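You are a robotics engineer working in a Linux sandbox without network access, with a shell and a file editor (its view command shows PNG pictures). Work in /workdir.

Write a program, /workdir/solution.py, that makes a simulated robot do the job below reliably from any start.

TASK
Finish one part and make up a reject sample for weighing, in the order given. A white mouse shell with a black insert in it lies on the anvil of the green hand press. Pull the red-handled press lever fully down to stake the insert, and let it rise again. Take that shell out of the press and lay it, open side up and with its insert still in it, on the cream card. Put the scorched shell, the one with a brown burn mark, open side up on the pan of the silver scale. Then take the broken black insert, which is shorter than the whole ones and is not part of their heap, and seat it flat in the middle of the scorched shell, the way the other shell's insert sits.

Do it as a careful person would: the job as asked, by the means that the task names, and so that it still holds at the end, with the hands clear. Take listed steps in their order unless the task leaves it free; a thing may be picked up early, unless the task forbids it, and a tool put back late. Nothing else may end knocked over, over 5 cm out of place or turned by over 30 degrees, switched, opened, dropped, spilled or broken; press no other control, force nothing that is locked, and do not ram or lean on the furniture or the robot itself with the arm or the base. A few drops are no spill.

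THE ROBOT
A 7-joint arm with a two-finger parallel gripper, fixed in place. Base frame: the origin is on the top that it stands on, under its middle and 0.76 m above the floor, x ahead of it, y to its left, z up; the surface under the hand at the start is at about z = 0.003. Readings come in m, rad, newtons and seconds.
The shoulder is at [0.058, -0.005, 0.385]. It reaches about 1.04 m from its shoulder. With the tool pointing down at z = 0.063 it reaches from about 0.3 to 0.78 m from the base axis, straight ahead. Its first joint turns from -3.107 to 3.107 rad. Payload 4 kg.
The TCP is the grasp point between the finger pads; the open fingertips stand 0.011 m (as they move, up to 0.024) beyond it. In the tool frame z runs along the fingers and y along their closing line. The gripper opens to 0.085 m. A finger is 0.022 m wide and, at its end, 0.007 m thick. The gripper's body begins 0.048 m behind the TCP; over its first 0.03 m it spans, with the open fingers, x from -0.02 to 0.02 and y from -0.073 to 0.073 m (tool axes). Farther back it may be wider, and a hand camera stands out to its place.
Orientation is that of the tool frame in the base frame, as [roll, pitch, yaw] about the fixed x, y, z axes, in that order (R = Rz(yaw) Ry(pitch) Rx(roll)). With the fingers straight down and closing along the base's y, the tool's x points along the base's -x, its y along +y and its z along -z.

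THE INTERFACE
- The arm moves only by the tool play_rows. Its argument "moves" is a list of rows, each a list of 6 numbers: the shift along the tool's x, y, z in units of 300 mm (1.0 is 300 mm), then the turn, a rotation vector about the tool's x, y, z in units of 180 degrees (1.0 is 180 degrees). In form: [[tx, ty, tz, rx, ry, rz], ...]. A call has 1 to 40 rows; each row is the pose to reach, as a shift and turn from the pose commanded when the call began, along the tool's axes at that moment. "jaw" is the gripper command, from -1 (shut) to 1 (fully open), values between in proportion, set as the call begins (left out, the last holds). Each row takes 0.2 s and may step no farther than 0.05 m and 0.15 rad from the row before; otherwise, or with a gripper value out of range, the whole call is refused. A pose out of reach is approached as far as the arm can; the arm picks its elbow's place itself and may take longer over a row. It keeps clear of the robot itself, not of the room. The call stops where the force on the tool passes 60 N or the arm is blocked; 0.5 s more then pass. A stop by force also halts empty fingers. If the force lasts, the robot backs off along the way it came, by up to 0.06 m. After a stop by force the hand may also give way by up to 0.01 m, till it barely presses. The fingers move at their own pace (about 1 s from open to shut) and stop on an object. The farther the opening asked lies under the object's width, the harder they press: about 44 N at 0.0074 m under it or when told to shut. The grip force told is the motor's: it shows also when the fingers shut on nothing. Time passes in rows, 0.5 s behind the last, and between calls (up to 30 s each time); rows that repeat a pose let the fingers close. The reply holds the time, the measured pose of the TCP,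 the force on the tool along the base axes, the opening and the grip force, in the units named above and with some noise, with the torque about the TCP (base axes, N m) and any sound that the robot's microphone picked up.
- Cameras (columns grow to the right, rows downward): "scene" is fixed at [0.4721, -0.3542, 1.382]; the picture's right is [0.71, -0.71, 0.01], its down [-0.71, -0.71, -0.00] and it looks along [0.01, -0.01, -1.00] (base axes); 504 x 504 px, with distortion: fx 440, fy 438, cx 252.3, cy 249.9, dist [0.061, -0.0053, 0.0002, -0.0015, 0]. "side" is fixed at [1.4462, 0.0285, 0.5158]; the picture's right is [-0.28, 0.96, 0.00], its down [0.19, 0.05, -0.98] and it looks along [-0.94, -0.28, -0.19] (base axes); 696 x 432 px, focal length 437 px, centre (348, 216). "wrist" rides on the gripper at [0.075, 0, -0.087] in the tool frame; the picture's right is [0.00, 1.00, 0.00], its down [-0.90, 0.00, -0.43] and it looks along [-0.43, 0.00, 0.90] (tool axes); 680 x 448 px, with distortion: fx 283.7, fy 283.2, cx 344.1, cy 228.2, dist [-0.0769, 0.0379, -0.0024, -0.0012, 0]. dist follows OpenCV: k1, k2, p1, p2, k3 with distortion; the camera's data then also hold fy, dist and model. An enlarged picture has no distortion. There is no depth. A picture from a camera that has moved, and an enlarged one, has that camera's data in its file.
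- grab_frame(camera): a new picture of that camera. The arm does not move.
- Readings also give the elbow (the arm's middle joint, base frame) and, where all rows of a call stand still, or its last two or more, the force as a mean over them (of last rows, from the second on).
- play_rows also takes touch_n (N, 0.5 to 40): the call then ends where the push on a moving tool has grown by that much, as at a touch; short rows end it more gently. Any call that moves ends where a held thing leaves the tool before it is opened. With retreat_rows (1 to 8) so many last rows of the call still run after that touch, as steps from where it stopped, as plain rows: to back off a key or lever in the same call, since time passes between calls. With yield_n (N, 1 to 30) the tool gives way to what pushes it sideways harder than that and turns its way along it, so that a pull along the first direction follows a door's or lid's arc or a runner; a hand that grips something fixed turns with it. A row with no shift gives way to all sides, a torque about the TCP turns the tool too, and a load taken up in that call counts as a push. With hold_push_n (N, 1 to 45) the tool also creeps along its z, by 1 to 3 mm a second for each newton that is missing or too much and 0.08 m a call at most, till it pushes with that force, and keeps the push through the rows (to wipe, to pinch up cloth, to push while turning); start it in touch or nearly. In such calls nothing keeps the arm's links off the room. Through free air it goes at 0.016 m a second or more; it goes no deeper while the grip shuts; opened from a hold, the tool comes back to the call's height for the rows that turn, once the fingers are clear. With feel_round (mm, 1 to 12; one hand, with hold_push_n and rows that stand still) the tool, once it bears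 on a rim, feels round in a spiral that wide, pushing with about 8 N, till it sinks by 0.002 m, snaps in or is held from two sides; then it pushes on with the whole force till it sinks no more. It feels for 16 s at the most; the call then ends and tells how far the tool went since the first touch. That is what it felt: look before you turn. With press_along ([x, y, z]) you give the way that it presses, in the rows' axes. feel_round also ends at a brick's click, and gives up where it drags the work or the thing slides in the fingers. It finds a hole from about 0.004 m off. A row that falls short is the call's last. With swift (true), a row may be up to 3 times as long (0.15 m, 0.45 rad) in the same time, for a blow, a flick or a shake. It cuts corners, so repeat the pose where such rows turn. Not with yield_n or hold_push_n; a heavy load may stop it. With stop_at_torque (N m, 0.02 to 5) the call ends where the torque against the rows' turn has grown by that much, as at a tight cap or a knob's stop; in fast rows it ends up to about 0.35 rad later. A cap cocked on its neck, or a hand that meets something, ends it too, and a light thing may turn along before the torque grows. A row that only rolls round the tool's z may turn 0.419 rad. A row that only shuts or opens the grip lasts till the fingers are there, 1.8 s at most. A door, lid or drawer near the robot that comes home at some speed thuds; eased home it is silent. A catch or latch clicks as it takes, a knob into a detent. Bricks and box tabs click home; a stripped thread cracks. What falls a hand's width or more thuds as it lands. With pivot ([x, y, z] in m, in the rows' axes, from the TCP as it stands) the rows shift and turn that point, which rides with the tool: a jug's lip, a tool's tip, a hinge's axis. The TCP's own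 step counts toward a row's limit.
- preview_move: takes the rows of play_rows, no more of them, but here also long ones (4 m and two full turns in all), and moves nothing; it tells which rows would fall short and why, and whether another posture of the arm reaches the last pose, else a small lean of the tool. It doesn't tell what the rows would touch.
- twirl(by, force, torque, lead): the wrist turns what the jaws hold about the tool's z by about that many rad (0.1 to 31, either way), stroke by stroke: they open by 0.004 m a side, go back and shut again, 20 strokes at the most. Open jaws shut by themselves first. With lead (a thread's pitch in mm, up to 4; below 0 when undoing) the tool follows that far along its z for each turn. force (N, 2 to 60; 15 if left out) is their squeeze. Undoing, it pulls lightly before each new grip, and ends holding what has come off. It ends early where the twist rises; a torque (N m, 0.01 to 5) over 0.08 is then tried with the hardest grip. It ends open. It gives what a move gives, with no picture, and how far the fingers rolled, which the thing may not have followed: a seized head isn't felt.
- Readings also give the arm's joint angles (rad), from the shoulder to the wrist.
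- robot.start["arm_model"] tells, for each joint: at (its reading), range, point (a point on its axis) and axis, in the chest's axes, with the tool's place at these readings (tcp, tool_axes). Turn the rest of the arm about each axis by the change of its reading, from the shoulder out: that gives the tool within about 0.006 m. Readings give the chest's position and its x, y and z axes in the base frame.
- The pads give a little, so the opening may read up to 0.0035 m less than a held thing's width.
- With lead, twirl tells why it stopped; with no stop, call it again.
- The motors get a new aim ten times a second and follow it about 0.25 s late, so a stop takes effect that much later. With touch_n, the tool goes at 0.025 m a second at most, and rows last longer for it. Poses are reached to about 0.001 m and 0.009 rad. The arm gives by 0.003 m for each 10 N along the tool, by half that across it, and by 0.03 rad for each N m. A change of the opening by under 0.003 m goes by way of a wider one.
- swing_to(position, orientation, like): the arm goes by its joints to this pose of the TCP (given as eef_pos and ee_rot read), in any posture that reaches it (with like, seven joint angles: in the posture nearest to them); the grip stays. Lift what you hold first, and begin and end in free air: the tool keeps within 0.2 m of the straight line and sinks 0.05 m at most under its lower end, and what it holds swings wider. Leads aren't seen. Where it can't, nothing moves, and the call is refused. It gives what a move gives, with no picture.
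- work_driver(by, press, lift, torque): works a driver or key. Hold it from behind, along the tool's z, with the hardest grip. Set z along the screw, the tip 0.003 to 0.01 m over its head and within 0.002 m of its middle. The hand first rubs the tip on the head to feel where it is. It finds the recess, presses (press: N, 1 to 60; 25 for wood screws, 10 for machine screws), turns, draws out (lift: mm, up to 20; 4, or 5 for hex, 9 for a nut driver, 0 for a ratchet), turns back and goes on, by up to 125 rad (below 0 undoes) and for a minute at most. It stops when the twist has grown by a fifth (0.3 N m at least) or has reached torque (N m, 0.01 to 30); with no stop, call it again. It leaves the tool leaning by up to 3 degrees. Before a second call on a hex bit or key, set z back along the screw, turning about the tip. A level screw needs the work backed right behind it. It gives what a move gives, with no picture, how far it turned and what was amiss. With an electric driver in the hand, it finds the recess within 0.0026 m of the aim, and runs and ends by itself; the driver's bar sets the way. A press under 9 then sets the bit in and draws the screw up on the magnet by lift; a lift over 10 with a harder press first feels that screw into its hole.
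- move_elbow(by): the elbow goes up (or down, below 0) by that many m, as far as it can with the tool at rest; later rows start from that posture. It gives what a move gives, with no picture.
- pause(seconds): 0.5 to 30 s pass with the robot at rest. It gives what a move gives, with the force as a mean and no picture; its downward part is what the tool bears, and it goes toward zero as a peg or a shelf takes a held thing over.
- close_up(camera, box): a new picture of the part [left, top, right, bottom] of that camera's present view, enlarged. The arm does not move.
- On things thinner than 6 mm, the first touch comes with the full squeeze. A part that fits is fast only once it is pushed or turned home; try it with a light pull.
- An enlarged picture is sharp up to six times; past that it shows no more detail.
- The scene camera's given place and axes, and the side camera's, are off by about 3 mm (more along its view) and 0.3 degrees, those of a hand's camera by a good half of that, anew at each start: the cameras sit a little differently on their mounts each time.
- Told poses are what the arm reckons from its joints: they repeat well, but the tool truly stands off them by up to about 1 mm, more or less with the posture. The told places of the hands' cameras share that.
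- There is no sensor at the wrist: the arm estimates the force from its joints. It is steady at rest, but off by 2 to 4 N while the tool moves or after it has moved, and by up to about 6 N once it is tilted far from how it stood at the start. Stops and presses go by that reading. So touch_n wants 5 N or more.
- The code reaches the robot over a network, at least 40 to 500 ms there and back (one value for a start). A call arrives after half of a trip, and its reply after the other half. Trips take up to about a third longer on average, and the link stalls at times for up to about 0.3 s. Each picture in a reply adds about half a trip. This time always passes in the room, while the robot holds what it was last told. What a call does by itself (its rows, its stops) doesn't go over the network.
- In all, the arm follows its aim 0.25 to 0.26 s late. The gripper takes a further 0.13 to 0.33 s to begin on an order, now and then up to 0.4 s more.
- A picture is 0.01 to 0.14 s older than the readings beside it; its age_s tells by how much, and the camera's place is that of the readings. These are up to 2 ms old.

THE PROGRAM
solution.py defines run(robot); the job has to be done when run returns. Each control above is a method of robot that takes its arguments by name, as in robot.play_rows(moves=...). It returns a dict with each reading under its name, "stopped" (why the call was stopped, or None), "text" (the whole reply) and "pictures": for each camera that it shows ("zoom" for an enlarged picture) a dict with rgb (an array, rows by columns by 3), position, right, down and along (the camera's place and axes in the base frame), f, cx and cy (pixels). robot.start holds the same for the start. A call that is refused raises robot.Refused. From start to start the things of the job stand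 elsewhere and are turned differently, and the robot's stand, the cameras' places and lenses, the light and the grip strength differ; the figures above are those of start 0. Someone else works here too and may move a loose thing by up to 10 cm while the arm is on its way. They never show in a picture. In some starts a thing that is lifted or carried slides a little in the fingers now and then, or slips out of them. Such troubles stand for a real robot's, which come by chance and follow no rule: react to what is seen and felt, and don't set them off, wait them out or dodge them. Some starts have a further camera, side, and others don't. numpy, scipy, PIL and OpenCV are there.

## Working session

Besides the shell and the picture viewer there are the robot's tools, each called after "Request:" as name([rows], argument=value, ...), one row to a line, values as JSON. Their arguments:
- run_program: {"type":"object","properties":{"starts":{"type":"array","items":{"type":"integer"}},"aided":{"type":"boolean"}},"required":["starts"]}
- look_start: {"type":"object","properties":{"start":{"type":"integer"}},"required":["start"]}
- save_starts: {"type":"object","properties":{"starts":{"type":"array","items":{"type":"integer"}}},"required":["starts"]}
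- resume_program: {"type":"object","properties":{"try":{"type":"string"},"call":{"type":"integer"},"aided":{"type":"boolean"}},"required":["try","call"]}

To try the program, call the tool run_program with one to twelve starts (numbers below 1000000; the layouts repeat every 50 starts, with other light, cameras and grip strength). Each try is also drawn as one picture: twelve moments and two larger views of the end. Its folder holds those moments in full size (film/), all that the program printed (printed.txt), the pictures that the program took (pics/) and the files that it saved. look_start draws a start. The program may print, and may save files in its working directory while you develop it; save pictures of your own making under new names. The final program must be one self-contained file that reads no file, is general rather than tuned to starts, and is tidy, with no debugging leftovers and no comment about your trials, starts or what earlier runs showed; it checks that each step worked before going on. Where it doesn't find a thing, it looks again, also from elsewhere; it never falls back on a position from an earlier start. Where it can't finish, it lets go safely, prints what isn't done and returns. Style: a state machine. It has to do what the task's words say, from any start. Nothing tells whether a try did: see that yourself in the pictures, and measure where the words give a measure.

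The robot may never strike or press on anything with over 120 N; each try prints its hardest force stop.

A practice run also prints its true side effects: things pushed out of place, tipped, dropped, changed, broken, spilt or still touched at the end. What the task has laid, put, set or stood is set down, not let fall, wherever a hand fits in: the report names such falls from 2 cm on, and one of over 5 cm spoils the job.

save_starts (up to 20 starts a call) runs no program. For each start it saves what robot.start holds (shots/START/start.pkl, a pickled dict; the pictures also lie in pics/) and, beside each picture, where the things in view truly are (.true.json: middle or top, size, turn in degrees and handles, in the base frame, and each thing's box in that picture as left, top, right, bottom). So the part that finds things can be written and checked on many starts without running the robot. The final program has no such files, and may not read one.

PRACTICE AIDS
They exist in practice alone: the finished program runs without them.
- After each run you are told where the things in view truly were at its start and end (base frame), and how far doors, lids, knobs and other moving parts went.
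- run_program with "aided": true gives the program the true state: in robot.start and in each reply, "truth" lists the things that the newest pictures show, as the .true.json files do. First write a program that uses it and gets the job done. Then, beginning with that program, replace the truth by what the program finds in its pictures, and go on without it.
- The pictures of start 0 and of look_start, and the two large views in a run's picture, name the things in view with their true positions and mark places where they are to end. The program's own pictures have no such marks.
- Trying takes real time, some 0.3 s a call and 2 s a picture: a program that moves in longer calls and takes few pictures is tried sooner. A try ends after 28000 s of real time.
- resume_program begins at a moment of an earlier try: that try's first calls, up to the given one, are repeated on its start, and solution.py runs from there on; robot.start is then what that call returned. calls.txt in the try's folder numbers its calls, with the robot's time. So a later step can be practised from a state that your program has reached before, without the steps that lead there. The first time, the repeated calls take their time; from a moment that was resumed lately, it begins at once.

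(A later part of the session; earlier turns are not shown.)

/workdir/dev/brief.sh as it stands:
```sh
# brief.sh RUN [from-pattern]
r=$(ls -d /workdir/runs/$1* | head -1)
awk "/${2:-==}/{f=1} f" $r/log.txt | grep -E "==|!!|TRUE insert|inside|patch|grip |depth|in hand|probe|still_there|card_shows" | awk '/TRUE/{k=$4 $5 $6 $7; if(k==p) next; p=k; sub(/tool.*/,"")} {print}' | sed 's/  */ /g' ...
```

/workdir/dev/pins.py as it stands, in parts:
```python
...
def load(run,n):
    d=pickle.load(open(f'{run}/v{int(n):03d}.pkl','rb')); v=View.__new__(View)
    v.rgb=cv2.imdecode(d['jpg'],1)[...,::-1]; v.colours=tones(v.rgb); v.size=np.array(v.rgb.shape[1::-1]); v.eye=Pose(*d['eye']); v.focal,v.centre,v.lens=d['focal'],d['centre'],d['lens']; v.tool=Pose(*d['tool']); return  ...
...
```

Request:
run_program(starts=[11,13,14,15,16,17,18,19,20,21,22,23], aided=true)

```text
start 11: the program ran to its end; ended at 182 s after 111 calls; force stops 0; side effects: none; picture: runs/026_start11/film.png
truly, at the start (base frame, m): press lever middle [0.697, 0.677, 0.364], turned to -0.0 degrees (shut 0.0, open 110.0); mouse shell middle [0.666, 0.607, 0.129], turned 41.0 degrees; batch card middle [0.511, 0.423, 0.003], turned 56.0 degrees; scorched mouse shell middle [0.222, 0.682, 0.014], turned -81.0 degrees; bench scale pan top [0.369, 0.564, 0.021], turned 45.0 degrees; broken button insert middle [0.148, 0.552, 0.002], turned 6.0 degrees; mouse shell seat top [0.222, 0.682, 0.002], turned -81.0 degrees
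truly, at the end (base frame, m): press lever middle [0.697, 0.677, 0.364], turned to -0.0 degrees (shut 0.0, open 110.0); mouse shell middle [0.614, 0.566, 0.127], turned 37.0 degrees; batch card middle [0.511, 0.423, 0.003], turned 56.0 degrees; scorched mouse shell middle [0.222, 0.682, 0.014], turned -81.0 degrees; bench scale pan top [0.369, 0.564, 0.021], turned 45.0 degrees; broken button insert middle [0.148, 0.552, 0.002], turned 6.0 degrees; mouse shell seat top [0.222, 0.682, 0.002], turned -81.0 degrees; button insert middle [0.616, 0.567, 0.117], turned 35.0 degrees; bench scale tare button middle [0.482, 0.53, 0.022], slid to -0.0 (shut 0.0, open 0.002); hand press middle [0.625, 0.638, 0.203], turned 45.0 degrees; press ram middle [0.661, 0.614, 0.274], slid to 0.0 (shut 0.0, open 0.031); button insert middle [0.37, 0.334, 0.026], turned -41.0 degrees; button insert middle [0.37, 0.339, 0.022], turned -165.0 degrees; button insert middle [0.381, 0.369, 0.005], turned 92.0 degrees; button insert middle [0.4, 0.328, 0.013], turned -46.0 degrees; bench scale middle [0.382, 0.551, 0.012], turned 45.0 degrees
truly, parts that move: press lever turns from 0 (shut) to 110 (open) degrees: -0 at the start, -0 to 105.1 on the way, -0 at the end; press ram slides from 0 (shut) to 31 (open) mm: 0 at the start, 0 to 29.2 on the way, 0 at the end; bench scale tare button slides from 0 (shut) to 2 (open) mm: -0 at the start, -0 to -0 on the way, -0 at the end
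96 lay_part: it slipped out of the fingers
118 check_part: out of reach
136 check_part: out of reach
154 check_part: out of reach
172 check_part: out of reach
182 Not done: laying the part on the card, putting the scorched shell on t

start 13: the program ran to its end; ended at 1025 s after 597 calls; force stops 0; side effects: none; picture: runs/026_start13/film.png
truly, at the start (base frame, m): press lever middle [0.606, -0.625, 0.364], turned to -0.0 degrees (shut 0.0, open 110.0); mouse shell middle [0.537, -0.595, 0.129], turned -49.0 degrees; batch card middle [0.354, -0.452, 0.003], turned -45.0 degrees; scorched mouse shell middle [0.598, -0.043, 0.014], turned -69.0 degrees; bench scale pan top [0.494, -0.298, 0.021], turned -45.0 degrees; broken button insert middle [0.538, 0.063, 0.002], turned -97.0 degrees; mouse shell seat top [0.598, -0.043, 0.002], turned -69.0 degrees
truly, at the end (base frame, m): press lever middle [0.606, -0.625, 0.364], turned to -0.0 degrees (shut 0.0, open 110.0); mouse shell middle [0.355, -0.452, 0.018], turned -45.0 degrees; batch card middle [0.354, -0.453, 0.003], turned -45.0 degrees; scorched mouse shell middle [0.49, -0.302, 0.035], turned -45.0 degrees; bench scale pan top [0.491, -0.3, 0.021], turned -45.0 degrees; broken button insert middle [0.576, -0.239, 0.011], turned -47.0 degrees; mouse shell seat top [0.49, -0.302, 0.023], turned -45.0 degrees; bench scale middle [0.478, -0.313, 0.012], turned -45.0 degrees; button insert middle [0.435, -0.169, 0.011], turned 46.0 degrees; button insert middle [0.44, -0.159, 0.008], turned -137.0 degrees; button insert middle [0.412, -0.181, 0.016], turned -156.0 degrees; button insert middle [0.417, -0.142, 0.02], turned -2.0 degrees; button insert middle [0.398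, -0.195, 0.01], turned 80.0 degrees; button insert middle [0.412, -0.142, 0.015], turned -79.0 degrees; button insert middle [0.416, -0.154, 0.005], turned 43.0 degrees; button insert middle [0.39, -0.173, 0.011], turned -35.0 degrees
truly, parts that move: press lever turns from 0 (shut) to 110 (open) degrees: -0 at the start, -0 to 105.4 on the way, -0 at the end; press ram slides from 0 (shut) to 31 (open) mm: 0 at the start, 0 to 29.3 on the way, 0 at the end; bench scale tare button slides from 0 (shut) to 2 (open) mm: -0 at the start, -0 to -0 on the way, -0 at the end
151 weigh_shell: it slipped out of the fingers
301 seat_insert: it slipped out of the fingers
341 seat_insert: the fingers met something
387 seat_insert: the fingers met something
432 seat_insert: the fingers met something
480 seat_insert: the fingers did not get the insert
907 seat_insert: it slipped out of the fingers
1016 seat_insert: it slipped out of the fingers
1025 Not done: seating the broken insert, the last check

start 14: the program ran to its end; ended at 314 s after 174 calls; force stops 0; side effects: none; picture: runs/026_start14/film.png
truly, at the start (base frame, m): press lever middle [0.571, -0.59, 0.364], turned to -0.0 degrees (shut 0.0, open 110.0); mouse shell middle [0.501, -0.56, 0.129], turned -49.0 degrees; batch card middle [0.324, -0.4, 0.003], turned -52.0 degrees; scorched mouse shell middle [0.567, -0.059, 0.014], turned 96.0 degrees; bench scale pan top [0.458, -0.263, 0.021], turned -45.0 degrees; broken button insert middle [0.439, 0.167, 0.002], turned -44.0 degrees; mouse shell seat top [0.567, -0.059, 0.002], turned 96.0 degrees
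truly, at the end (base frame, m): press lever middle [0.571, -0.59, 0.364], turned to -0.0 degrees (shut 0.0, open 110.0); mouse shell middle [0.325, -0.401, 0.018], turned -51.0 degrees; batch card middle [0.324, -0.4, 0.003], turned -51.0 degrees; scorched mouse shell middle [0.457, -0.266, 0.035], turned 135.0 degrees; bench scale pan top [0.458, -0.263, 0.021], turned -45.0 degrees; broken button insert middle [0.462, -0.27, 0.025], turned 136.0 degrees; mouse shell seat top [0.457, -0.266, 0.023], turned 135.0 degrees; button insert middle [0.309, -0.201, 0.03], turned -126.0 degrees; button insert middle [0.304, -0.189, 0.034], turned -145.0 degrees; button insert middle [0.293, -0.208, 0.024], turned 72.0 degrees; button insert middle [0.313, -0.189, 0.023], turned -121.0 degrees; button insert middle [0.228, -0.264, 0.026], turned -131.0 degrees; button insert middle [0.233, -0.264, 0.022], turned 105.0 degrees; button insert middle [0.284, -0.22, 0.014], turned -127.0 degrees; button insert middle [0.318, -0.182, 0.02], turned -11.0 degrees; button insert middle [0.321, -0.199, 0.015], turned -115.0 degrees
truly, parts that move: press lever turns from 0 (shut) to 110 (open) degrees: -0 at the start, -0 to 105.3 on the way, -0 at the end; press ram slides from 0 (shut) to 31 (open) mm: 0 at the start, 0 to 29.3 on the way, 0 at the end; bench scale tare button slides from 0 (shut) to 2 (open) mm: -0 at the start, -0 to -0 on the way, -0 at the end
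314 Done.

start 15: the program ran to its end; ended at 489 s after 263 calls; force stops 0; side effects: none; picture: runs/026_start15/film.png
truly, at the start (base frame, m): press lever middle [0.642, -0.661, 0.364], turned to -0.0 degrees (shut 0.0, open 110.0); mouse shell middle [0.572, -0.63, 0.129], turned -49.0 degrees; batch card middle [0.389, -0.488, 0.003], turned -45.0 degrees; scorched mouse shell middle [0.625, -0.188, 0.014], turned -139.0 degrees; bench scale pan top [0.529, -0.334, 0.021], turned -45.0 degrees; broken button insert middle [0.586, -0.07, 0.002], turned -73.0 degrees; mouse shell seat top [0.625, -0.188, 0.002], turned -139.0 degrees
truly, at the end (base frame, m): press lever middle [0.642, -0.661, 0.364], turned to -0.0 degrees (shut 0.0, open 110.0); mouse shell middle [0.39, -0.487, 0.018], turned -45.0 degrees; batch card middle [0.389, -0.488, 0.003], turned -45.0 degrees; scorched mouse shell middle [0.525, -0.328, 0.035], turned 136.0 degrees; bench scale pan top [0.529, -0.334, 0.021], turned -45.0 degrees; broken button insert middle [0.645, -0.217, 0.002], turned -55.0 degrees; mouse shell seat top [0.525, -0.328, 0.023], turned 136.0 degrees; button insert middle [0.453, -0.177, 0.02], turned -2.0 degrees; button insert middle [0.425, -0.136, 0.037], turned 37.0 degrees; button insert middle [0.471, -0.205, 0.011], turned 46.0 degrees; button insert middle [0.476, -0.194, 0.008], turned -137.0 degrees; button insert middle [0.447, -0.216, 0.016], turned -156.0 degrees; button insert middle [0.447, -0.177, 0.015], turned -79.0 degrees; button insert middle [0.419, -0.133, 0.032], turned 26.0 degrees; button insert middle [0.405, -0.159, 0.033], turned -33.0 degrees; button insert middle [0.422, -0.185, 0.02], turned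 -128.0 degrees
truly, parts that move: press lever turns from 0 (shut) to 110 (open) degrees: -0 at the start, -0 to 105 on the way, -0 at the end; press ram slides from 0 (shut) to 31 (open) mm: 0 at the start, 0 to 29.2 on the way, 0 at the end; bench scale tare button slides from 0 (shut) to 2 (open) mm: -0 at the start, -0 to -0 on the way, -0 at the end
259 seat_insert: it slipped out of the fingers
359 turn_over: out of reach
397 turn_over: out of reach
436 turn_over: out of reach
476 turn_over: out of reach
489 Not done: seating the broken insert, the last check

start 16: the program ran to its end; ended at 351 s after 189 calls; force stops 0; side effects: none; picture: runs/026_start16/film.png
truly, at the start (base frame, m): press lever middle [0.606, -0.626, 0.364], turned to -0.0 degrees (shut 0.0, open 110.0); mouse shell middle [0.536, -0.595, 0.129], turned -49.0 degrees; batch card middle [0.33, -0.426, 0.003], turned -32.0 degrees; scorched mouse shell middle [0.612, -0.163, 0.014], turned 96.0 degrees; bench scale pan top [0.494, -0.298, 0.021], turned -45.0 degrees; broken button insert middle [0.508, -0.086, 0.002], turned 20.0 degrees; mouse shell seat top [0.612, -0.163, 0.002], turned 96.0 degrees
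truly, at the end (base frame, m): press lever middle [0.606, -0.626, 0.364], turned to -0.0 degrees (shut 0.0, open 110.0); mouse shell middle [0.332, -0.427, 0.018], turned -32.0 degrees; batch card middle [0.33, -0.426, 0.003], turned -32.0 degrees; scorched mouse shell middle [0.493, -0.3, 0.035], turned 136.0 degrees; bench scale pan top [0.494, -0.298, 0.021], turned -45.0 degrees; broken button insert middle [0.497, -0.305, 0.025], turned 136.0 degrees; mouse shell seat top [0.493, -0.3, 0.023], turned 136.0 degrees; button insert middle [0.34, -0.224, 0.034], turned -145.0 degrees; button insert middle [0.345, -0.236, 0.03], turned -126.0 degrees; button insert middle [0.329, -0.243, 0.024], turned 72.0 degrees; button insert middle [0.263, -0.3, 0.026], turned -131.0 degrees; button insert middle [0.349, -0.224, 0.023], turned -121.0 degrees; button insert middle [0.269, -0.299, 0.022], turned 105.0 degrees; button insert middle [0.32, -0.256, 0.014], turned -127.0 degrees; button insert middle [0.354, -0.217, 0.02], turned -11.0 degrees; button insert middle [0.357, -0.235, 0.015], turned -115.0 degrees
truly, parts that move: press lever turns from 0 (shut) to 110 (open) degrees: -0 at the start, -0 to 105.3 on the way, -0 at the end; press ram slides from 0 (shut) to 31 (open) mm: 0 at the start, 0 to 29.3 on the way, 0 at the end; bench scale tare button slides from 0 (shut) to 2 (open) mm: -0 at the start, -0 to -0 on the way, -0 at the end
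249 seat_insert: it slipped out of the fingers
351 Done.

start 17: the program ran to its end; ended at 360 s after 208 calls; force stops 0; side effects: none; picture: runs/026_start17/film.png
truly, at the start (base frame, m): press lever middle [0.606, -0.625, 0.364], turned to -0.0 degrees (shut 0.0, open 110.0); mouse shell middle [0.537, -0.595, 0.129], turned -49.0 degrees; batch card middle [0.354, -0.452, 0.003], turned -45.0 degrees; scorched mouse shell middle [0.622, -0.137, 0.014], turned -142.0 degrees; bench scale pan top [0.494, -0.298, 0.021], turned -45.0 degrees; broken button insert middle [0.528, -0.07, 0.002], turned 164.0 degrees; mouse shell seat top [0.622, -0.137, 0.002], turned -142.0 degrees
truly, at the end (base frame, m): press lever middle [0.606, -0.625, 0.364], turned to -0.0 degrees (shut 0.0, open 110.0); mouse shell middle [0.354, -0.452, 0.018], turned -45.0 degrees; batch card middle [0.354, -0.453, 0.003], turned -45.0 degrees; scorched mouse shell middle [0.495, -0.3, 0.035], turned 135.0 degrees; bench scale pan top [0.494, -0.298, 0.021], turned -45.0 degrees; broken button insert middle [0.499, -0.305, 0.025], turned 137.0 degrees; mouse shell seat top [0.495, -0.3, 0.023], turned 135.0 degrees; button insert middle [0.345, -0.236, 0.03], turned -126.0 degrees; button insert middle [0.34, -0.224, 0.034], turned -145.0 degrees; button insert middle [0.329, -0.243, 0.024], turned 72.0 degrees; button insert middle [0.263, -0.299, 0.026], turned -131.0 degrees; button insert middle [0.349, -0.224, 0.023], turned -120.0 degrees; button insert middle [0.269, -0.299, 0.022], turned 105.0 degrees; button insert middle [0.32, -0.255, 0.014], turned -127.0 degrees; button insert middle [0.357, -0.234, 0.015], turned -115.0 degrees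; button insert middle [0.354, -0.217, 0.02], turned -11.0 degrees
truly, parts that move: press lever turns from 0 (shut) to 110 (open) degrees: -0 at the start, -0 to 105.2 on the way, -0 at the end; press ram slides from 0 (shut) to 31 (open) mm: 0 at the start, 0 to 29.3 on the way, 0 at the end; bench scale tare button slides from 0 (shut) to 2 (open) mm: -0 at the start, -0 to -0 on the way, -0 at the end
360 Done.

start 18: the program ran to its end; ended at 1035 s after 611 calls; force stops 0; side effects: none; picture: runs/026_start18/film.png
truly, at the start (base frame, m): press lever middle [0.606, -0.625, 0.364], turned to -0.0 degrees (shut 0.0, open 110.0); mouse shell middle [0.537, -0.595, 0.129], turned -49.0 degrees; batch card middle [0.354, -0.452, 0.003], turned -45.0 degrees; scorched mouse shell middle [0.578, -0.075, 0.014], turned -105.0 degrees; bench scale pan top [0.494, -0.298, 0.021], turned -45.0 degrees; broken button insert middle [0.545, 0.073, 0.002], turned 115.0 degrees; mouse shell seat top [0.578, -0.075, 0.002], turned -105.0 degrees
truly, at the end (base frame, m): press lever middle [0.606, -0.625, 0.364], turned to -0.0 degrees (shut 0.0, open 110.0); mouse shell middle [0.354, -0.454, 0.018], turned -46.0 degrees; batch card middle [0.354, -0.452, 0.003], turned -45.0 degrees; scorched mouse shell middle [0.494, -0.3, 0.035], turned -46.0 degrees; bench scale pan top [0.494, -0.298, 0.021], turned -45.0 degrees; broken button insert middle [0.607, -0.176, 0.002], turned -47.0 degrees; mouse shell seat top [0.494, -0.3, 0.023], turned -46.0 degrees; button insert middle [0.44, -0.159, 0.008], turned -137.0 degrees; button insert middle [0.435, -0.169, 0.011], turned 46.0 degrees; bench scale middle [0.481, -0.311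, 0.012], turned -45.0 degrees; button insert middle [0.417, -0.142, 0.02], turned -2.0 degrees; button insert middle [0.412, -0.181, 0.016], turned -156.0 degrees; button insert middle [0.412, -0.142, 0.015], turned -79.0 degrees; button insert middle [0.416, -0.154, 0.005], turned 43.0 degrees; button insert middle [0.398, -0.195, 0.01], turned 80.0 degrees; button insert middle [0.39, -0.1, 0.037], turned 37.0 degrees
truly, parts that move: press lever turns from 0 (shut) to 110 (open) degrees: -0 at the start, -0 to 105.4 on the way, -0 at the end; press ram slides from 0 (shut) to 31 (open) mm: 0 at the start, 0 to 29.3 on the way, 0 at the end; bench scale tare button slides from 0 (shut) to 2 (open) mm: -0 at the start, -0 to -0 on the way, -0 at the end
318 lay_aside: it slipped out of the fingers
1035 Not done: seating the broken insert, the last check

start 19: the program ran to its end; ended at 994 s after 624 calls; force stops 0; side effects: none; picture: runs/026_start19/film.png
truly, at the start (base frame, m): press lever middle [0.606, -0.626, 0.364], turned to -0.0 degrees (shut 0.0, open 110.0); mouse shell middle [0.536, -0.595, 0.129], turned -49.0 degrees; batch card middle [0.315, -0.428, 0.003], turned -46.0 degrees; scorched mouse shell middle [0.623, -0.203, 0.014], turned -43.0 degrees; bench scale pan top [0.494, -0.298, 0.021], turned -45.0 degrees; broken button insert middle [0.584, -0.046, 0.002], turned -170.0 degrees; mouse shell seat top [0.623, -0.203, 0.002], turned -43.0 degrees
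truly, at the end (base frame, m): press lever middle [0.606, -0.626, 0.364], turned to -0.0 degrees (shut 0.0, open 110.0); mouse shell middle [0.317, -0.425, 0.018], turned -45.0 degrees; batch card middle [0.315, -0.428, 0.003], turned -46.0 degrees; scorched mouse shell middle [0.492, -0.303, 0.035], turned -50.0 degrees; bench scale pan top [0.494, -0.298, 0.021], turned -45.0 degrees; broken button insert middle [0.606, -0.175, 0.002], turned -50.0 degrees; mouse shell seat top [0.492, -0.303, 0.023], turned -50.0 degrees; button insert middle [0.44, -0.159, 0.008], turned -137.0 degrees; button insert middle [0.435, -0.17, 0.011], turned 46.0 degrees; bench scale middle [0.481, -0.311, 0.012], turned -45.0 degrees; button insert middle [0.417, -0.142, 0.02], turned -2.0 degrees; button insert middle [0.412, -0.181, 0.016], turned -156.0 degrees; button insert middle [0.412, -0.142, 0.015], turned -79.0 degrees; button insert middle [0.415, -0.155, 0.005], turned 43.0 degrees; button insert middle [0.397, -0.195, 0.01], turned 80.0 degrees; button insert middle [0.39, -0.1, 0.037], turned 37.0 degrees
truly, parts that move: press lever turns from 0 (shut) to 110 (open) degrees: -0 at the start, -0 to 105.2 on the way, -0 at the end; press ram slides from 0 (shut) to 31 (open) mm: 0 at the start, 0 to 29.3 on the way, 0 at the end; bench scale tare button slides from 0 (shut) to 2 (open) mm: -0 at the start, -0 to -0 on the way, -0 at the end
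214 seat_insert: it slipped out of the fingers
440 lay_aside: it slipped out of the fingers
593 the pins do not show
651 seat_insert: it slipped out of the fingers
813 lay_aside: it slipped out of the fingers
994 Not done: seating the broken insert, the last check

start 20: the program ran to its end; ended at 1137 s after 590 calls; force stops 0; side effects: none; picture: runs/026_start20/film.png
truly, at the start (base frame, m): press lever middle [0.641, -0.661, 0.364], turned to -0.0 degrees (shut 0.0, open 110.0); mouse shell middle [0.572, -0.63, 0.129], turned -49.0 degrees; batch card middle [0.389, -0.488, 0.003], turned -45.0 degrees; scorched mouse shell middle [0.665, -0.212, 0.014], turned -45.0 degrees; bench scale pan top [0.529, -0.334, 0.021], turned -45.0 degrees; broken button insert middle [0.591, -0.142, 0.002], turned -57.0 degrees; mouse shell seat top [0.665, -0.212, 0.002], turned -45.0 degrees
truly, at the end (base frame, m): press lever middle [0.641, -0.661, 0.364], turned to -0.0 degrees (shut 0.0, open 110.0); mouse shell middle [0.391, -0.493, 0.018], turned -51.0 degrees; batch card middle [0.39, -0.488, 0.003], turned -45.0 degrees; scorched mouse shell middle [0.531, -0.333, 0.035], turned -45.0 degrees; bench scale pan top [0.529, -0.334, 0.021], turned -45.0 degrees; broken button insert middle [0.64, -0.212, 0.002], turned -45.0 degrees; mouse shell seat top [0.531, -0.333, 0.023], turned -45.0 degrees; button insert middle [0.471, -0.205, 0.011], turned 46.0 degrees; button insert middle [0.476, -0.194, 0.008], turned -137.0 degrees; bench scale middle [0.516, -0.346, 0.012], turned -45.0 degrees; button insert middle [0.453, -0.177, 0.02], turned -2.0 degrees; button insert middle [0.447, -0.216, 0.016], turned -156.0 degrees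; button insert middle [0.447, -0.177, 0.015], turned -79.0 degrees; button insert middle [0.451, -0.19, 0.005], turned 43.0 degrees; button insert middle [0.433, -0.23, 0.01], turned 80.0 degrees; button insert middle [0.425, -0.136, 0.037], turned 37.0 degrees
truly, parts that move: press lever turns from 0 (shut) to 110 (open) degrees: -0 at the start, -0 to 105.3 on the way, -0 at the end; press ram slides from 0 (shut) to 31 (open) mm: 0 at the start, 0 to 29.3 on the way, 0 at the end; bench scale tare button slides from 0 (shut) to 2 (open) mm: -0 at the start, -0 to -0 on the way, -0 at the end
257 seat_insert: it slipped out of the fingers
316 seat_insert: it slipped out of the fingers
518 lay_aside: it slipped out of the fingers
988 seat_insert: it slipped out of the fingers
1137 Not done: seating the broken insert, the last check

start 21: the program ran to its end; ended at 1002 s after 624 calls; force stops 0; side effects: none; picture: runs/026_start21/film.png
truly, at the start (base frame, m): press lever middle [0.571, -0.59, 0.364], turned to -0.0 degrees (shut 0.0, open 110.0); mouse shell middle [0.501, -0.559, 0.129], turned -49.0 degrees; batch card middle [0.318, -0.417, 0.003], turned -45.0 degrees; scorched mouse shell middle [0.576, -0.103, 0.014], turned 33.0 degrees; bench scale pan top [0.458, -0.263, 0.021], turned -45.0 degrees; broken button insert middle [0.439, -0.062, 0.002], turned -93.0 degrees; mouse shell seat top [0.576, -0.103, 0.002], turned 33.0 degrees
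truly, at the end (base frame, m): press lever middle [0.571, -0.59, 0.364], turned to -0.0 degrees (shut 0.0, open 110.0); mouse shell middle [0.318, -0.418, 0.018], turned -45.0 degrees; batch card middle [0.318, -0.417, 0.003], turned -45.0 degrees; scorched mouse shell middle [0.458, -0.265, 0.035], turned -45.0 degrees; bench scale pan top [0.458, -0.263, 0.021], turned -45.0 degrees; broken button insert middle [0.57, -0.143, 0.002], turned -45.0 degrees; mouse shell seat top [0.458, -0.265, 0.023], turned -45.0 degrees; button insert middle [0.4, -0.134, 0.011], turned 46.0 degrees; button insert middle [0.405, -0.123, 0.008], turned -137.0 degrees; bench scale middle [0.446, -0.276, 0.012], turned -45.0 degrees; button insert middle [0.382, -0.106, 0.02], turned -2.0 degrees; button insert middle [0.377, -0.145, 0.016], turned -156.0 degrees; button insert middle [0.376, -0.106, 0.015], turned -79.0 degrees; button insert middle [0.38, -0.119, 0.005], turned 43.0 degrees; button insert middle [0.362, -0.159, 0.01], turned 80.0 degrees; button insert middle [0.354, -0.065, 0.037], turned 37.0 degrees
truly, parts that move: press lever turns from 0 (shut) to 110 (open) degrees: -0 at the start, -0 to 105.3 on the way, -0 at the end; press ram slides from 0 (shut) to 31 (open) mm: 0 at the start, 0 to 29.3 on the way, 0 at the end; bench scale tare button slides from 0 (shut) to 2 (open) mm: -0 at the start, -0 to -0 on the way, -0 at the end
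1002 Not done: seating the broken insert, the last check

start 22: the program ran to its end; ended at 400 s after 192 calls; force stops 0; side effects: none; picture: runs/026_start22/film.png
truly, at the start (base frame, m): press lever middle [0.606, -0.626, 0.364], turned to -0.0 degrees (shut 0.0, open 110.0); mouse shell middle [0.536, -0.595, 0.129], turned -49.0 degrees; batch card middle [0.354, -0.453, 0.003], turned -45.0 degrees; scorched mouse shell middle [0.594, -0.127, 0.014], turned 64.0 degrees; bench scale pan top [0.494, -0.298, 0.021], turned -45.0 degrees; broken button insert middle [0.52, -0.035, 0.002], turned 19.0 degrees; mouse shell seat top [0.594, -0.127, 0.002], turned 64.0 degrees
truly, at the end (base frame, m): press lever middle [0.606, -0.626, 0.364], turned to -0.0 degrees (shut 0.0, open 110.0); mouse shell middle [0.357, -0.459, 0.018], turned -50.0 degrees; batch card middle [0.354, -0.452, 0.003], turned -45.0 degrees; scorched mouse shell middle [0.489, -0.299, 0.035], turned 135.0 degrees; bench scale pan top [0.494, -0.298, 0.021], turned -45.0 degrees; broken button insert middle [0.494, -0.304, 0.025], turned 135.0 degrees; mouse shell seat top [0.489, -0.299, 0.023], turned 135.0 degrees; button insert middle [0.345, -0.236, 0.03], turned -126.0 degrees; button insert middle [0.34, -0.224, 0.034], turned -145.0 degrees; button insert middle [0.329, -0.243, 0.024], turned 72.0 degrees; button insert middle [0.263, -0.3, 0.026], turned -131.0 degrees; button insert middle [0.349, -0.224, 0.023], turned -121.0 degrees; button insert middle [0.269, -0.299, 0.022], turned 105.0 degrees; button insert middle [0.32, -0.256, 0.014], turned -127.0 degrees; press ram middle [0.544, -0.59, 0.274], slid to 0.0 (shut 0.0, open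 0.031); bench scale tare button middle [0.459, -0.411, 0.022], slid to -0.0 (shut 0.0, open 0.002)
truly, parts that move: press lever turns from 0 (shut) to 110 (open) degrees: -0 at the start, -0 to 105.1 on the way, -0 at the end; press ram slides from 0 (shut) to 31 (open) mm: 0 at the start, 0 to 29.2 on the way, 0 at the end; bench scale tare button slides from 0 (shut) to 2 (open) mm: -0 at the start, -0 to -0 on the way, -0 at the end
276 seat_insert: it slipped out of the fingers
400 Done.

start 23: the program ran to its end; ended at 1042 s after 592 calls; force stops 0; side effects: none; picture: runs/026_start23/film.png
truly, at the start (base frame, m): press lever middle [0.606, -0.626, 0.364], turned to -0.0 degrees (shut 0.0, open 110.0); mouse shell middle [0.536, -0.595, 0.129], turned -49.0 degrees; batch card middle [0.354, -0.453, 0.003], turned -45.0 degrees; scorched mouse shell middle [0.633, -0.2, 0.014], turned -66.0 degrees; bench scale pan top [0.494, -0.298, 0.021], turned -45.0 degrees; broken button insert middle [0.571, -0.093, 0.002], turned -160.0 degrees; mouse shell seat top [0.633, -0.2, 0.002], turned -66.0 degrees
truly, at the end (base frame, m): press lever middle [0.606, -0.626, 0.364], turned to -0.0 degrees (shut 0.0, open 110.0); mouse shell middle [0.354, -0.453, 0.018], turned -46.0 degrees; batch card middle [0.354, -0.453, 0.003], turned -45.0 degrees; scorched mouse shell middle [0.493, -0.301, 0.035], turned -46.0 degrees; bench scale pan top [0.494, -0.298, 0.021], turned -45.0 degrees; broken button insert middle [0.542, -0.244, 0.023], turned -45.0 degrees; mouse shell seat top [0.493, -0.301, 0.023], turned -46.0 degrees; bench scale middle [0.481, -0.311, 0.012], turned -45.0 degrees; button insert middle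 [0.435, -0.17, 0.011], turned 46.0 degrees; button insert middle [0.44, -0.159, 0.008], turned -137.0 degrees; button insert middle [0.412, -0.181, 0.016], turned -156.0 degrees; button insert middle [0.417, -0.142, 0.02], turned -2.0 degrees; button insert middle [0.397, -0.195, 0.01], turned 80.0 degrees; button insert middle [0.412, -0.142, 0.015], turned -79.0 degrees; button insert middle [0.415, -0.155, 0.005], turned 43.0 degrees; button insert middle [0.39, -0.173, 0.011], turned -35.0 degrees
truly, parts that move: press lever turns from 0 (shut) to 110 (open) degrees: -0 at the start, -0 to 105.1 on the way, -0 at the end; press ram slides from 0 (shut) to 31 (open) mm: 0 at the start, 0 to 29.2 on the way, 0 at the end; bench scale tare button slides from 0 (shut) to 2 (open) mm: -0 at the start, -0 to -0 on the way, -0 at the end
384 lay_aside: it slipped out of the fingers
568 seat_insert: it slipped out of the fingers
749 lay_aside: it slipped out of the fingers
804 seat_insert: it slipped out of the fingers
853 lay_aside: it slipped out of the fingers
1033 lay_aside: it slipped out of the fingers
1042 Not done: seating the broken insert, the last check
```

```bash
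cd /workdir; for s in 21 18; do echo "#### $s"; sh dev/brief.sh 026_start$s "== check_insert" | head -48; done
```

```text
#### 21
 178 == check_insert
 184 TRUE insert <438.7 -68.3 2.0 y-93.0 t0.0> 0 
 184 still_there scorched shell <460.3 -265.0 21.0 y-44.5 t0.0> -> False
 184 == check_shell
 229 == weigh_shell
 236 still_there scorched shell <408.8 -323.0 21.0 y-44.8 t0.0> -> True
 249 == check_shell
 262 == check_insert
 271 still_there scorched shell <458.3 -266.3 21.0 y-44.5 t0.0> -> True
 275 patch 9.75
 308 == seat_insert
 324 depth 0.3583
 334 TRUE insert <506.5 -214.5 57.0 y-45.0 t0.0> 3 
 334 still_there scorched shell <458.7 -266.9 21.0 y-44.9 t0.0> -> False
 334 == lay_aside
 346 == check_insert
 350 TRUE insert <572.5 -148.5 2.0 y-45.0 t0.0> 0 
 350 still_there scorched shell <458.7 -266.9 21.0 y-44.9 t0.0> -> True
 353 patch 6.5
 368 == seat_insert
 382 depth 0.6583
 390 TRUE insert <506.5 -214.5 56.0 y-45.0 t0.0> 0 
 390 still_there scorched shell <458.4 -266.9 21.0 y-44.9 t0.0> -> False
 390 == lay_aside
 402 == check_insert
 405 TRUE insert <574.5 -146.5 2.0 y-45.0 t0.0> 0 
 405 still_there scorched shell <458.4 -266.9 21.0 y-44.9 t0.0> -> True
 408 patch 9.5
 422 == seat_insert
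 436 depth 0.7583
 444 TRUE insert <505.5 -213.5 56.0 y-45.0 t0.0> 1 
 444 still_there scorched shell <458.6 -266.7 21.0 y-44.9 t0.0> -> False
 444 == lay_aside
 456 == check_insert
 459 TRUE insert <573.5 -146.5 2.0 y-45.0 t0.0> 0 
 459 still_there scorched shell <458.6 -266.7 21.0 y-44.9 t0.0> -> True
 462 patch 15
 476 == seat_insert
 491 depth 0.7583
 498 TRUE insert <507.5 -215.5 56.0 y-45.0 t0.0> 1 
 498 still_there scorched shell <458.8 -266.9 21.0 y-44.5 t0.0> -> False
 498 == lay_aside
 510 == check_insert
 513 TRUE insert <573.5 -147.5 2.0 y-45.0 t0.0> 0 
 513 still_there scorched shell <458.8 -266.9 21.0 y-44.5 t0.0> -> True
 517 patch 38
 530 == seat_insert
 544 depth 0.7583
#### 18
 169 == check_insert
 176 TRUE insert <542.3 78.7 2.0 y115.0 t0.0> 0 
 176 still_there scorched shell <493.7 -300.4 21.0 y-45.4 t0.0> -> True
 180 patch 2
 224 == seat_insert
 238 depth -1.142
 254 TRUE insert <543.4 -248.5 57.0 y-46.0 t0.0> 3 
 254 still_there scorched shell <493.7 -300.6 21.0 y-46.2 t0.0> -> False
 254 == lay_aside
 266 == check_insert
 269 TRUE insert <610.4 -180.5 2.0 y-46.0 t0.0> 0 
 269 still_there scorched shell <493.7 -300.6 21.0 y-46.2 t0.0> -> True
 273 patch 43.25
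 290 == seat_insert
 307 depth -1.442
 314 TRUE insert <543.4 -249.5 56.0 y-46.0 t0.0> 1 
 314 still_there scorched shell <493.3 -300.7 21.0 y-45.8 t0.0> -> False
 314 == lay_aside
 318 !! lay_aside: it slipped out of the fingers
 318 == stand_clear
 323 == check_insert
 326 TRUE insert <583.4 -207.5 2.0 y-46.0 t0.0> 0 
 326 still_there scorched shell <493.3 -300.7 21.0 y-45.8 t0.0> -> True
 329 patch 9
 343 == seat_insert
 357 depth -1.342
 364 TRUE insert <543.4 -248.5 56.0 y-46.0 t0.0> 0 
 364 still_there scorched shell <493.3 -300.4 21.0 y-45.8 t0.0> -> False
 364 == lay_aside
 376 == check_insert
 379 TRUE insert <610.4 -181.5 2.0 y-46.0 t0.0> 0 
 379 still_there scorched shell <493.3 -300.4 21.0 y-45.8 t0.0> -> True
 382 patch 48.75
 398 == seat_insert
 415 depth -1.142
 423 TRUE insert <543.4 -249.5 56.0 y-46.0 t0.0> 1 
 423 still_there scorched shell <493.3 -300.6 21.0 y-46.2 t0.0> -> False
 423 == lay_aside
 435 == check_insert
 437 TRUE insert <610.4 -181.5 2.0 y-46.0 t0.0> 0 
 437 still_there scorched shell <493.3 -300.6 21.0 y-46.2 t0.0> -> True
 441 patch 86
 457 == seat_insert
 474 depth -1.442
 481 TRUE insert <543.4 -249.5 56.0 y-46.0 t0.0> 0 
 481 still_there scorched shell <493.1 -300.6 21.0 y-45.8 t0.0> -> False
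 481 == lay_aside
 494 == check_insert
```

```bash
cd /workdir && grep -n -B6 "still_there scorched shell.*False" runs/026_start21/log.txt | sed -n 9,16p; grep -n -B3 "still_there scorched shell.*False" runs/026_start18/log.txt | sed -n 1,5p; cat dev/show.py; for s in 14 16 17 22; do grep -B3 "still_there scorched shell" runs/026_start$s/log.txt | grep spot | awk '{print $5}' | tr '\n' ' '; echo; done
```

```text
275- 333      move 28 <508.4 -216.1 78.7 y-44.9 t0.0> at <507.9 -216.1 78.6 y-45.0 t0.1> op 0.0277 31.7 F [0.6 -0.5 2]  
276- 334         TRUE insert <506.5 -214.5 57.0 y-45.0 t0.0> 3 tool <-2.3 -0.0 21.6 y0.1 t0.1>
277- 334         TRUE seat <458.0 -265.0 23.0 y-45.0 t0.0>
278- 334      spot view53 SCORCHEDg [[0.2015 <458.7 -271.1 21.0 y-44.9 t0.0>]]
279- 334      spot view53 SCORCHEDd [[0.172 <458.7 -271.1 21.0 y-44.9 t0.0>]]
280- 334      spot view53 SCORCHEDp [[0.2363 <460.8 -269.0 21.0 y-44.9 t0.0>]]
281: 334    still_there scorched shell <458.7 -266.9 21.0 y-44.9 t0.0> -> False
--
206- 254      spot view41 SCORCHEDg [[0.2076 <493.6 -304.8 21.0 y-46.2 t0.0>]]
207- 254      spot view41 SCORCHEDd [[0.1852 <493.6 -304.8 21.0 y-46.2 t0.0>]]
208- 254      spot view41 SCORCHEDp [[0.2321 <495.8 -302.8 21.0 y-46.2 t0.0>]]
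209: 254    still_there scorched shell <493.7 -300.6 21.0 y-46.2 t0.0> -> False
--
import sys,pickle,cv2,numpy as np
exec(open('/workdir/dev/vis.py').read())
run=glob.glob('/workdir/runs/'+sys.argv[1]+'*')[0]
ims=[]
for n in sys.argv[2].split(','):
    d=pickle.load(open(f'{run}/v{int(n):03d}.pkl','rb')); im=cv2.imdecode(d['jpg'],1); cv2.putText(im,n,(4,24),0,0.9,(0,255,255),2); ims.append(im)
sheet_of(ims,cols=int(sys.argv[3]) if len(sys.argv)>3 else min(4,len(ims)),w=int(sys.argv[4]) if len(sys.argv)>4 else 400)
[[0.8053 [[0.7428 [[0.5261 [[0.4838 [[0.3721 [[0.7458 [[0.5344 [[0.5222 [[0.6004 [[0.4722 [[0.3689 [[0.7174 [[0.5292 [[0.4128 [[0.7978 
[[0.5984 [[0.518 [[0.382 [[0.445 [[0.3367 [[0.7046 [[0.4356 [[0.3333 [[0.6917 [[0.5031 [[0.4893 [[0.5835 [[0.4321 [[0.3292 [[0.6915 [[0.496 [[0.3584 [[0.8266 
[[0.5847 [[0.4988 [[0.3967 [[0.1724 [[0.2086 [[0.09808 [[0.5442 [[0.5771 [[0.4703 [[0.4732 [[0.356 [[0.7494 [[0.5188 [[0.4995 [[0.5913 [[0.4445 [[0.3283 [[0.7269 [[0.535 [[0.4267 [[0.7797 
[[0.775 [[0.7263 [[0.5363 [[0.4769 [[0.3671 [[0.7251 [[0.4747 [[0.377 [[0.7305 [[0.5226 [[0.502 [[0.5989 [[0.4738 [[0.37 [[0.7239 [[0.4942 [[0.3816 [[0.7523 
```

```bash
cd /workdir && grep -B3 "still_there scorched shell" runs/026_start14/log.txt | grep -E "spot.*SCORCHEDp" | awk '{print $1,$3,$5}'; python3 - <<'E'
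import pickle,cv2,numpy as np
a=[cv2.imdecode(pickle.load(open(f,'rb'))['jpg'],1) for f in ('runs/026_start21/v053.pkl','runs/026_start18/v041.pkl')]
cv2.imwrite('/tmp/a.png',np.hstack(a))
E
```

```text
141 view21 [[0.5261
175 view26 [[0.7458
273 view44 [[0.6004
297 view46 [[0.7174
310 view51 [[0.7978
```

View /tmp/a.png

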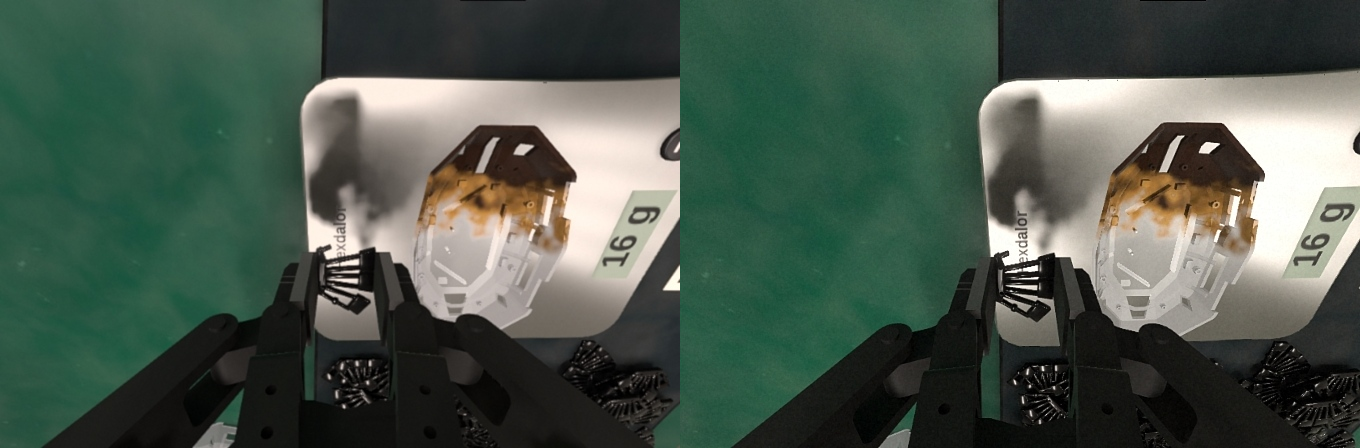

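```bash
cd /workdir && echo "### 11"; awk '/== lay_part/{f=1} f' runs/026_start11/log.txt | cut -c1-170 | head -40; echo "### 13"; sh dev/brief.sh 026_start13 "== weigh_shell" | head -60
```

```text
### 11
  80 == lay_part
  86      swing <591.3 500.8 259.1 y-6.0 t31.6> [0.79, 0.79, 0.14, 1.32, -0.4, 0.52, -0.45]
  88      move 1 <620.3 538.0 182.4 y-6.0 t31.6> at <619.9 537.6 181.9 y-6.0 t31.3> op 0.0175 0 F [0.2 -0.2 1.5]  
  89         TRUE insert <154.3 552.7 2.0 y6.0 t0.0> 0 tool <-497.2 44.5 13.6 y-3.4 t31.3>
  89         TRUE seat <222.0 682.0 2.0 y-81.0 t0.0>
  89      spot view11 WHOLEp [[0.7838 <665.7 606.6 117.0 y39.8 t0.0>]]
  89    still_there finished part <665.8 608.4 117.0 y39.8 t0.0> -> True
  92      move 1 <633.2 554.5 148.4 y-6.0 t31.6> at <632.3 554.6 148.5 y-6.0 t31.5> op 0.0175 0.1 F [-1.7 -0.4 2]  
  94      move 1 <632.9 554.6 148.4 y-6.0 t31.6> at <632.2 554.6 148.7 y-6.0 t31.8> op 0.0027 27.1 F [-1.2 0.8 2.4]  
  96      move 4 <494.6 362.7 49.4 y10.5 t31.6> at <525.2 457.2 147.8 y-4.9 t31.6> op 0 25.5 F [-0.7 -0.9 0.6] stopped in row 11: the held thing left the tool; t 
  96 !! lay_part: it slipped out of the fingers
  96 == stand_clear
  98      move 1 <525.2 457.2 147.8 y-4.9 t31.6> at <525.0 460.0 149.1 y-4.9 t31.8> op 0.008 0 F [-1.7 -1.1 2]  
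 100      move 1 <506.1 433.0 199.3 y-4.9 t31.7> at <505.6 434.5 200.1 y-4.9 t31.8> op 0.008 0.1 F [-0.3 0.2 -0.3]  
 101      move 1 <496.4 420.9 225.0 y-4.9 t31.7> at <495.9 422.3 225.8 y-5.0 t32.0> op 0.0783 0.1 F [0.5 -0.7 1.7]  
 101 == check_part
 108      swing <487.4 404.4 133.2 y39.7 t25.5> [0.43, 0.87, -0.54, 1.81, 1.43, 0.41, -1.33]
 109         TRUE insert <154.3 552.7 2.0 y6.0 t0.0> 0 tool <-203.7 -326.8 48.9 y36.1 t25.2>
 109         TRUE seat <222.0 682.0 2.0 y-81.0 t0.0>
 109    card_shows view12 -> True
 112      swing <535.8 491.0 87.1 y42.5 t25.5> [0.61, 1.04, -0.36, 1.45, 0.99, 0.36, -0.87]
 113         TRUE insert <154.3 552.7 2.0 y6.0 t0.0> 0 tool <-253.4 -303.3 -26.1 y39.3 t25.5>
 113         TRUE seat <222.0 682.0 2.0 y-81.0 t0.0>
 115         TRUE insert <154.3 552.7 2.0 y6.0 t0.0> 0 tool <-253.3 -303.3 -26.2 y39.3 t25.5>
 115         TRUE seat <222.0 682.0 2.0 y-81.0 t0.0>
 115    sightings view14 finished part [0.5581, 0.5114, 0.0] 0.13 -> []
 116         TRUE insert <154.3 552.7 2.0 y6.0 t0.0> 0 tool <-253.3 -303.3 -26.2 y39.3 t25.5>
 116         TRUE seat <222.0 682.0 2.0 y-81.0 t0.0>
 118         TRUE insert <154.3 552.7 2.0 y6.0 t0.0> 0 tool <-253.3 -303.3 -26.2 y39.3 t25.5>
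 118         TRUE seat <222.0 682.0 2.0 y-81.0 t0.0>
 118    sightings view16 finished part [0.5581, 0.5114, 0.0] 0.15 -> [(0.67 <610.1 580.3 6.0 y37.5 t0.0> WHOLEp)]
 118 !! check_part: out of reach
 118 == stand_clear
 121      move 1 <536.2 490.7 86.7 y42.4 t25.5> at <536.1 490.6 87.0 y42.4 t25.5> op 0.0847 0 F [-0.5 0.1 2.9]  
 122      move 1 <517.1 473.2 140.9 y42.4 t25.5> at <516.8 473.7 140.9 y42.3 t25.6> op 0.0847 0 F [0.2 0.3 1]  
 124      move 1 <507.5 464.6 168.0 y42.4 t25.5> at <507.1 464.3 168.4 y42.3 t25.6> op 0.0847 0.1 F [-0.6 -0.5 0.7]  
 124 == check_part
 126      swing <487.4 404.4 133.2 y39.7 t25.5> [0.43, 0.87, -0.53, 1.82, 1.46, 0.41, -1.37]
 127         TRUE insert <154.3 552.7 2.0 y6.0 t0.0> 0 tool <-203.6 -326.0 47.3 y36.2 t25.6>
 127         TRUE seat <222.0 682.0 2.0 y-81.0 t0.0>
### 13
 133 == weigh_shell
 143 TRUE insert <537.2 56.7 2.0 y-97.0 t0.0> 0 
 143 still_there scorched shell <597.8 -42.6 0.0 y-69.3 t0.0> -> True
 151 !! weigh_shell: it slipped out of the fingers
 151 == stand_clear
 156 == check_shell
 173 == weigh_shell
 183 still_there scorched shell <558.9 -141.8 0.0 y-60.4 t0.0> -> True
 197 == check_shell
 212 == check_insert
 219 still_there scorched shell <492.9 -299.4 21.0 y-45.1 t0.0> -> True
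 223 patch 6.5
 269 == seat_insert
 290 depth 0.1583
 301 !! seat_insert: it slipped out of the fingers
 301 == stand_clear
 306 == check_insert
 308 TRUE insert <586.9 -217.0 2.0 y-39.0 t0.0> 0 
 308 still_there scorched shell <492.8 -299.9 21.0 y-45.5 t0.0> -> True
 312 patch 3.5
 327 == seat_insert
 341 depth 14.66
 341 !! seat_insert: the fingers met something
 341 == stand_clear
 346 == check_insert
 349 still_there scorched shell <492.4 -299.6 21.0 y-45.5 t0.0> -> True
 353 patch 12.5
 370 == seat_insert
 387 depth 14.86
 387 !! seat_insert: the fingers met something
 387 == stand_clear
 392 == check_insert
 394 still_there scorched shell <491.9 -300.1 21.0 y-45.9 t0.0> -> True
 398 patch 6.5
 415 == seat_insert
 432 depth 13.06
 432 !! seat_insert: the fingers met something
 432 == stand_clear
 437 == check_insert
 439 still_there scorched shell <492.0 -300.1 21.0 y-45.9 t0.0> -> True
 444 patch 2.75
 460 == seat_insert
 477 depth 7.658
 480 !! seat_insert: the fingers did not get the insert
 480 == stand_clear
 485 == check_insert
 488 still_there scorched shell <490.5 -301.0 21.0 y-45.5 t0.0> -> True
 492 patch 14.5
 509 == seat_insert
 526 depth -0.1417
 534 TRUE insert <538.5 -253.5 56.0 y-45.0 t0.0> 1 
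 534 still_there scorched shell <489.5 -301.8 21.0 y-45.1 t0.0> -> False
 534 == lay_aside
 547 == check_insert
 550 TRUE insert <610.5 -182.5 2.0 y-45.0 t0.0> 0 
 550 still_there scorched shell <489.5 -301.8 21.0 y-45.1 t0.0> -> True
 554 patch 4.5
 571 == seat_insert
 588 depth -0.2417
 597 TRUE insert <538.4 -253.5 57.0 y-46.0 t0.0> 3 
```

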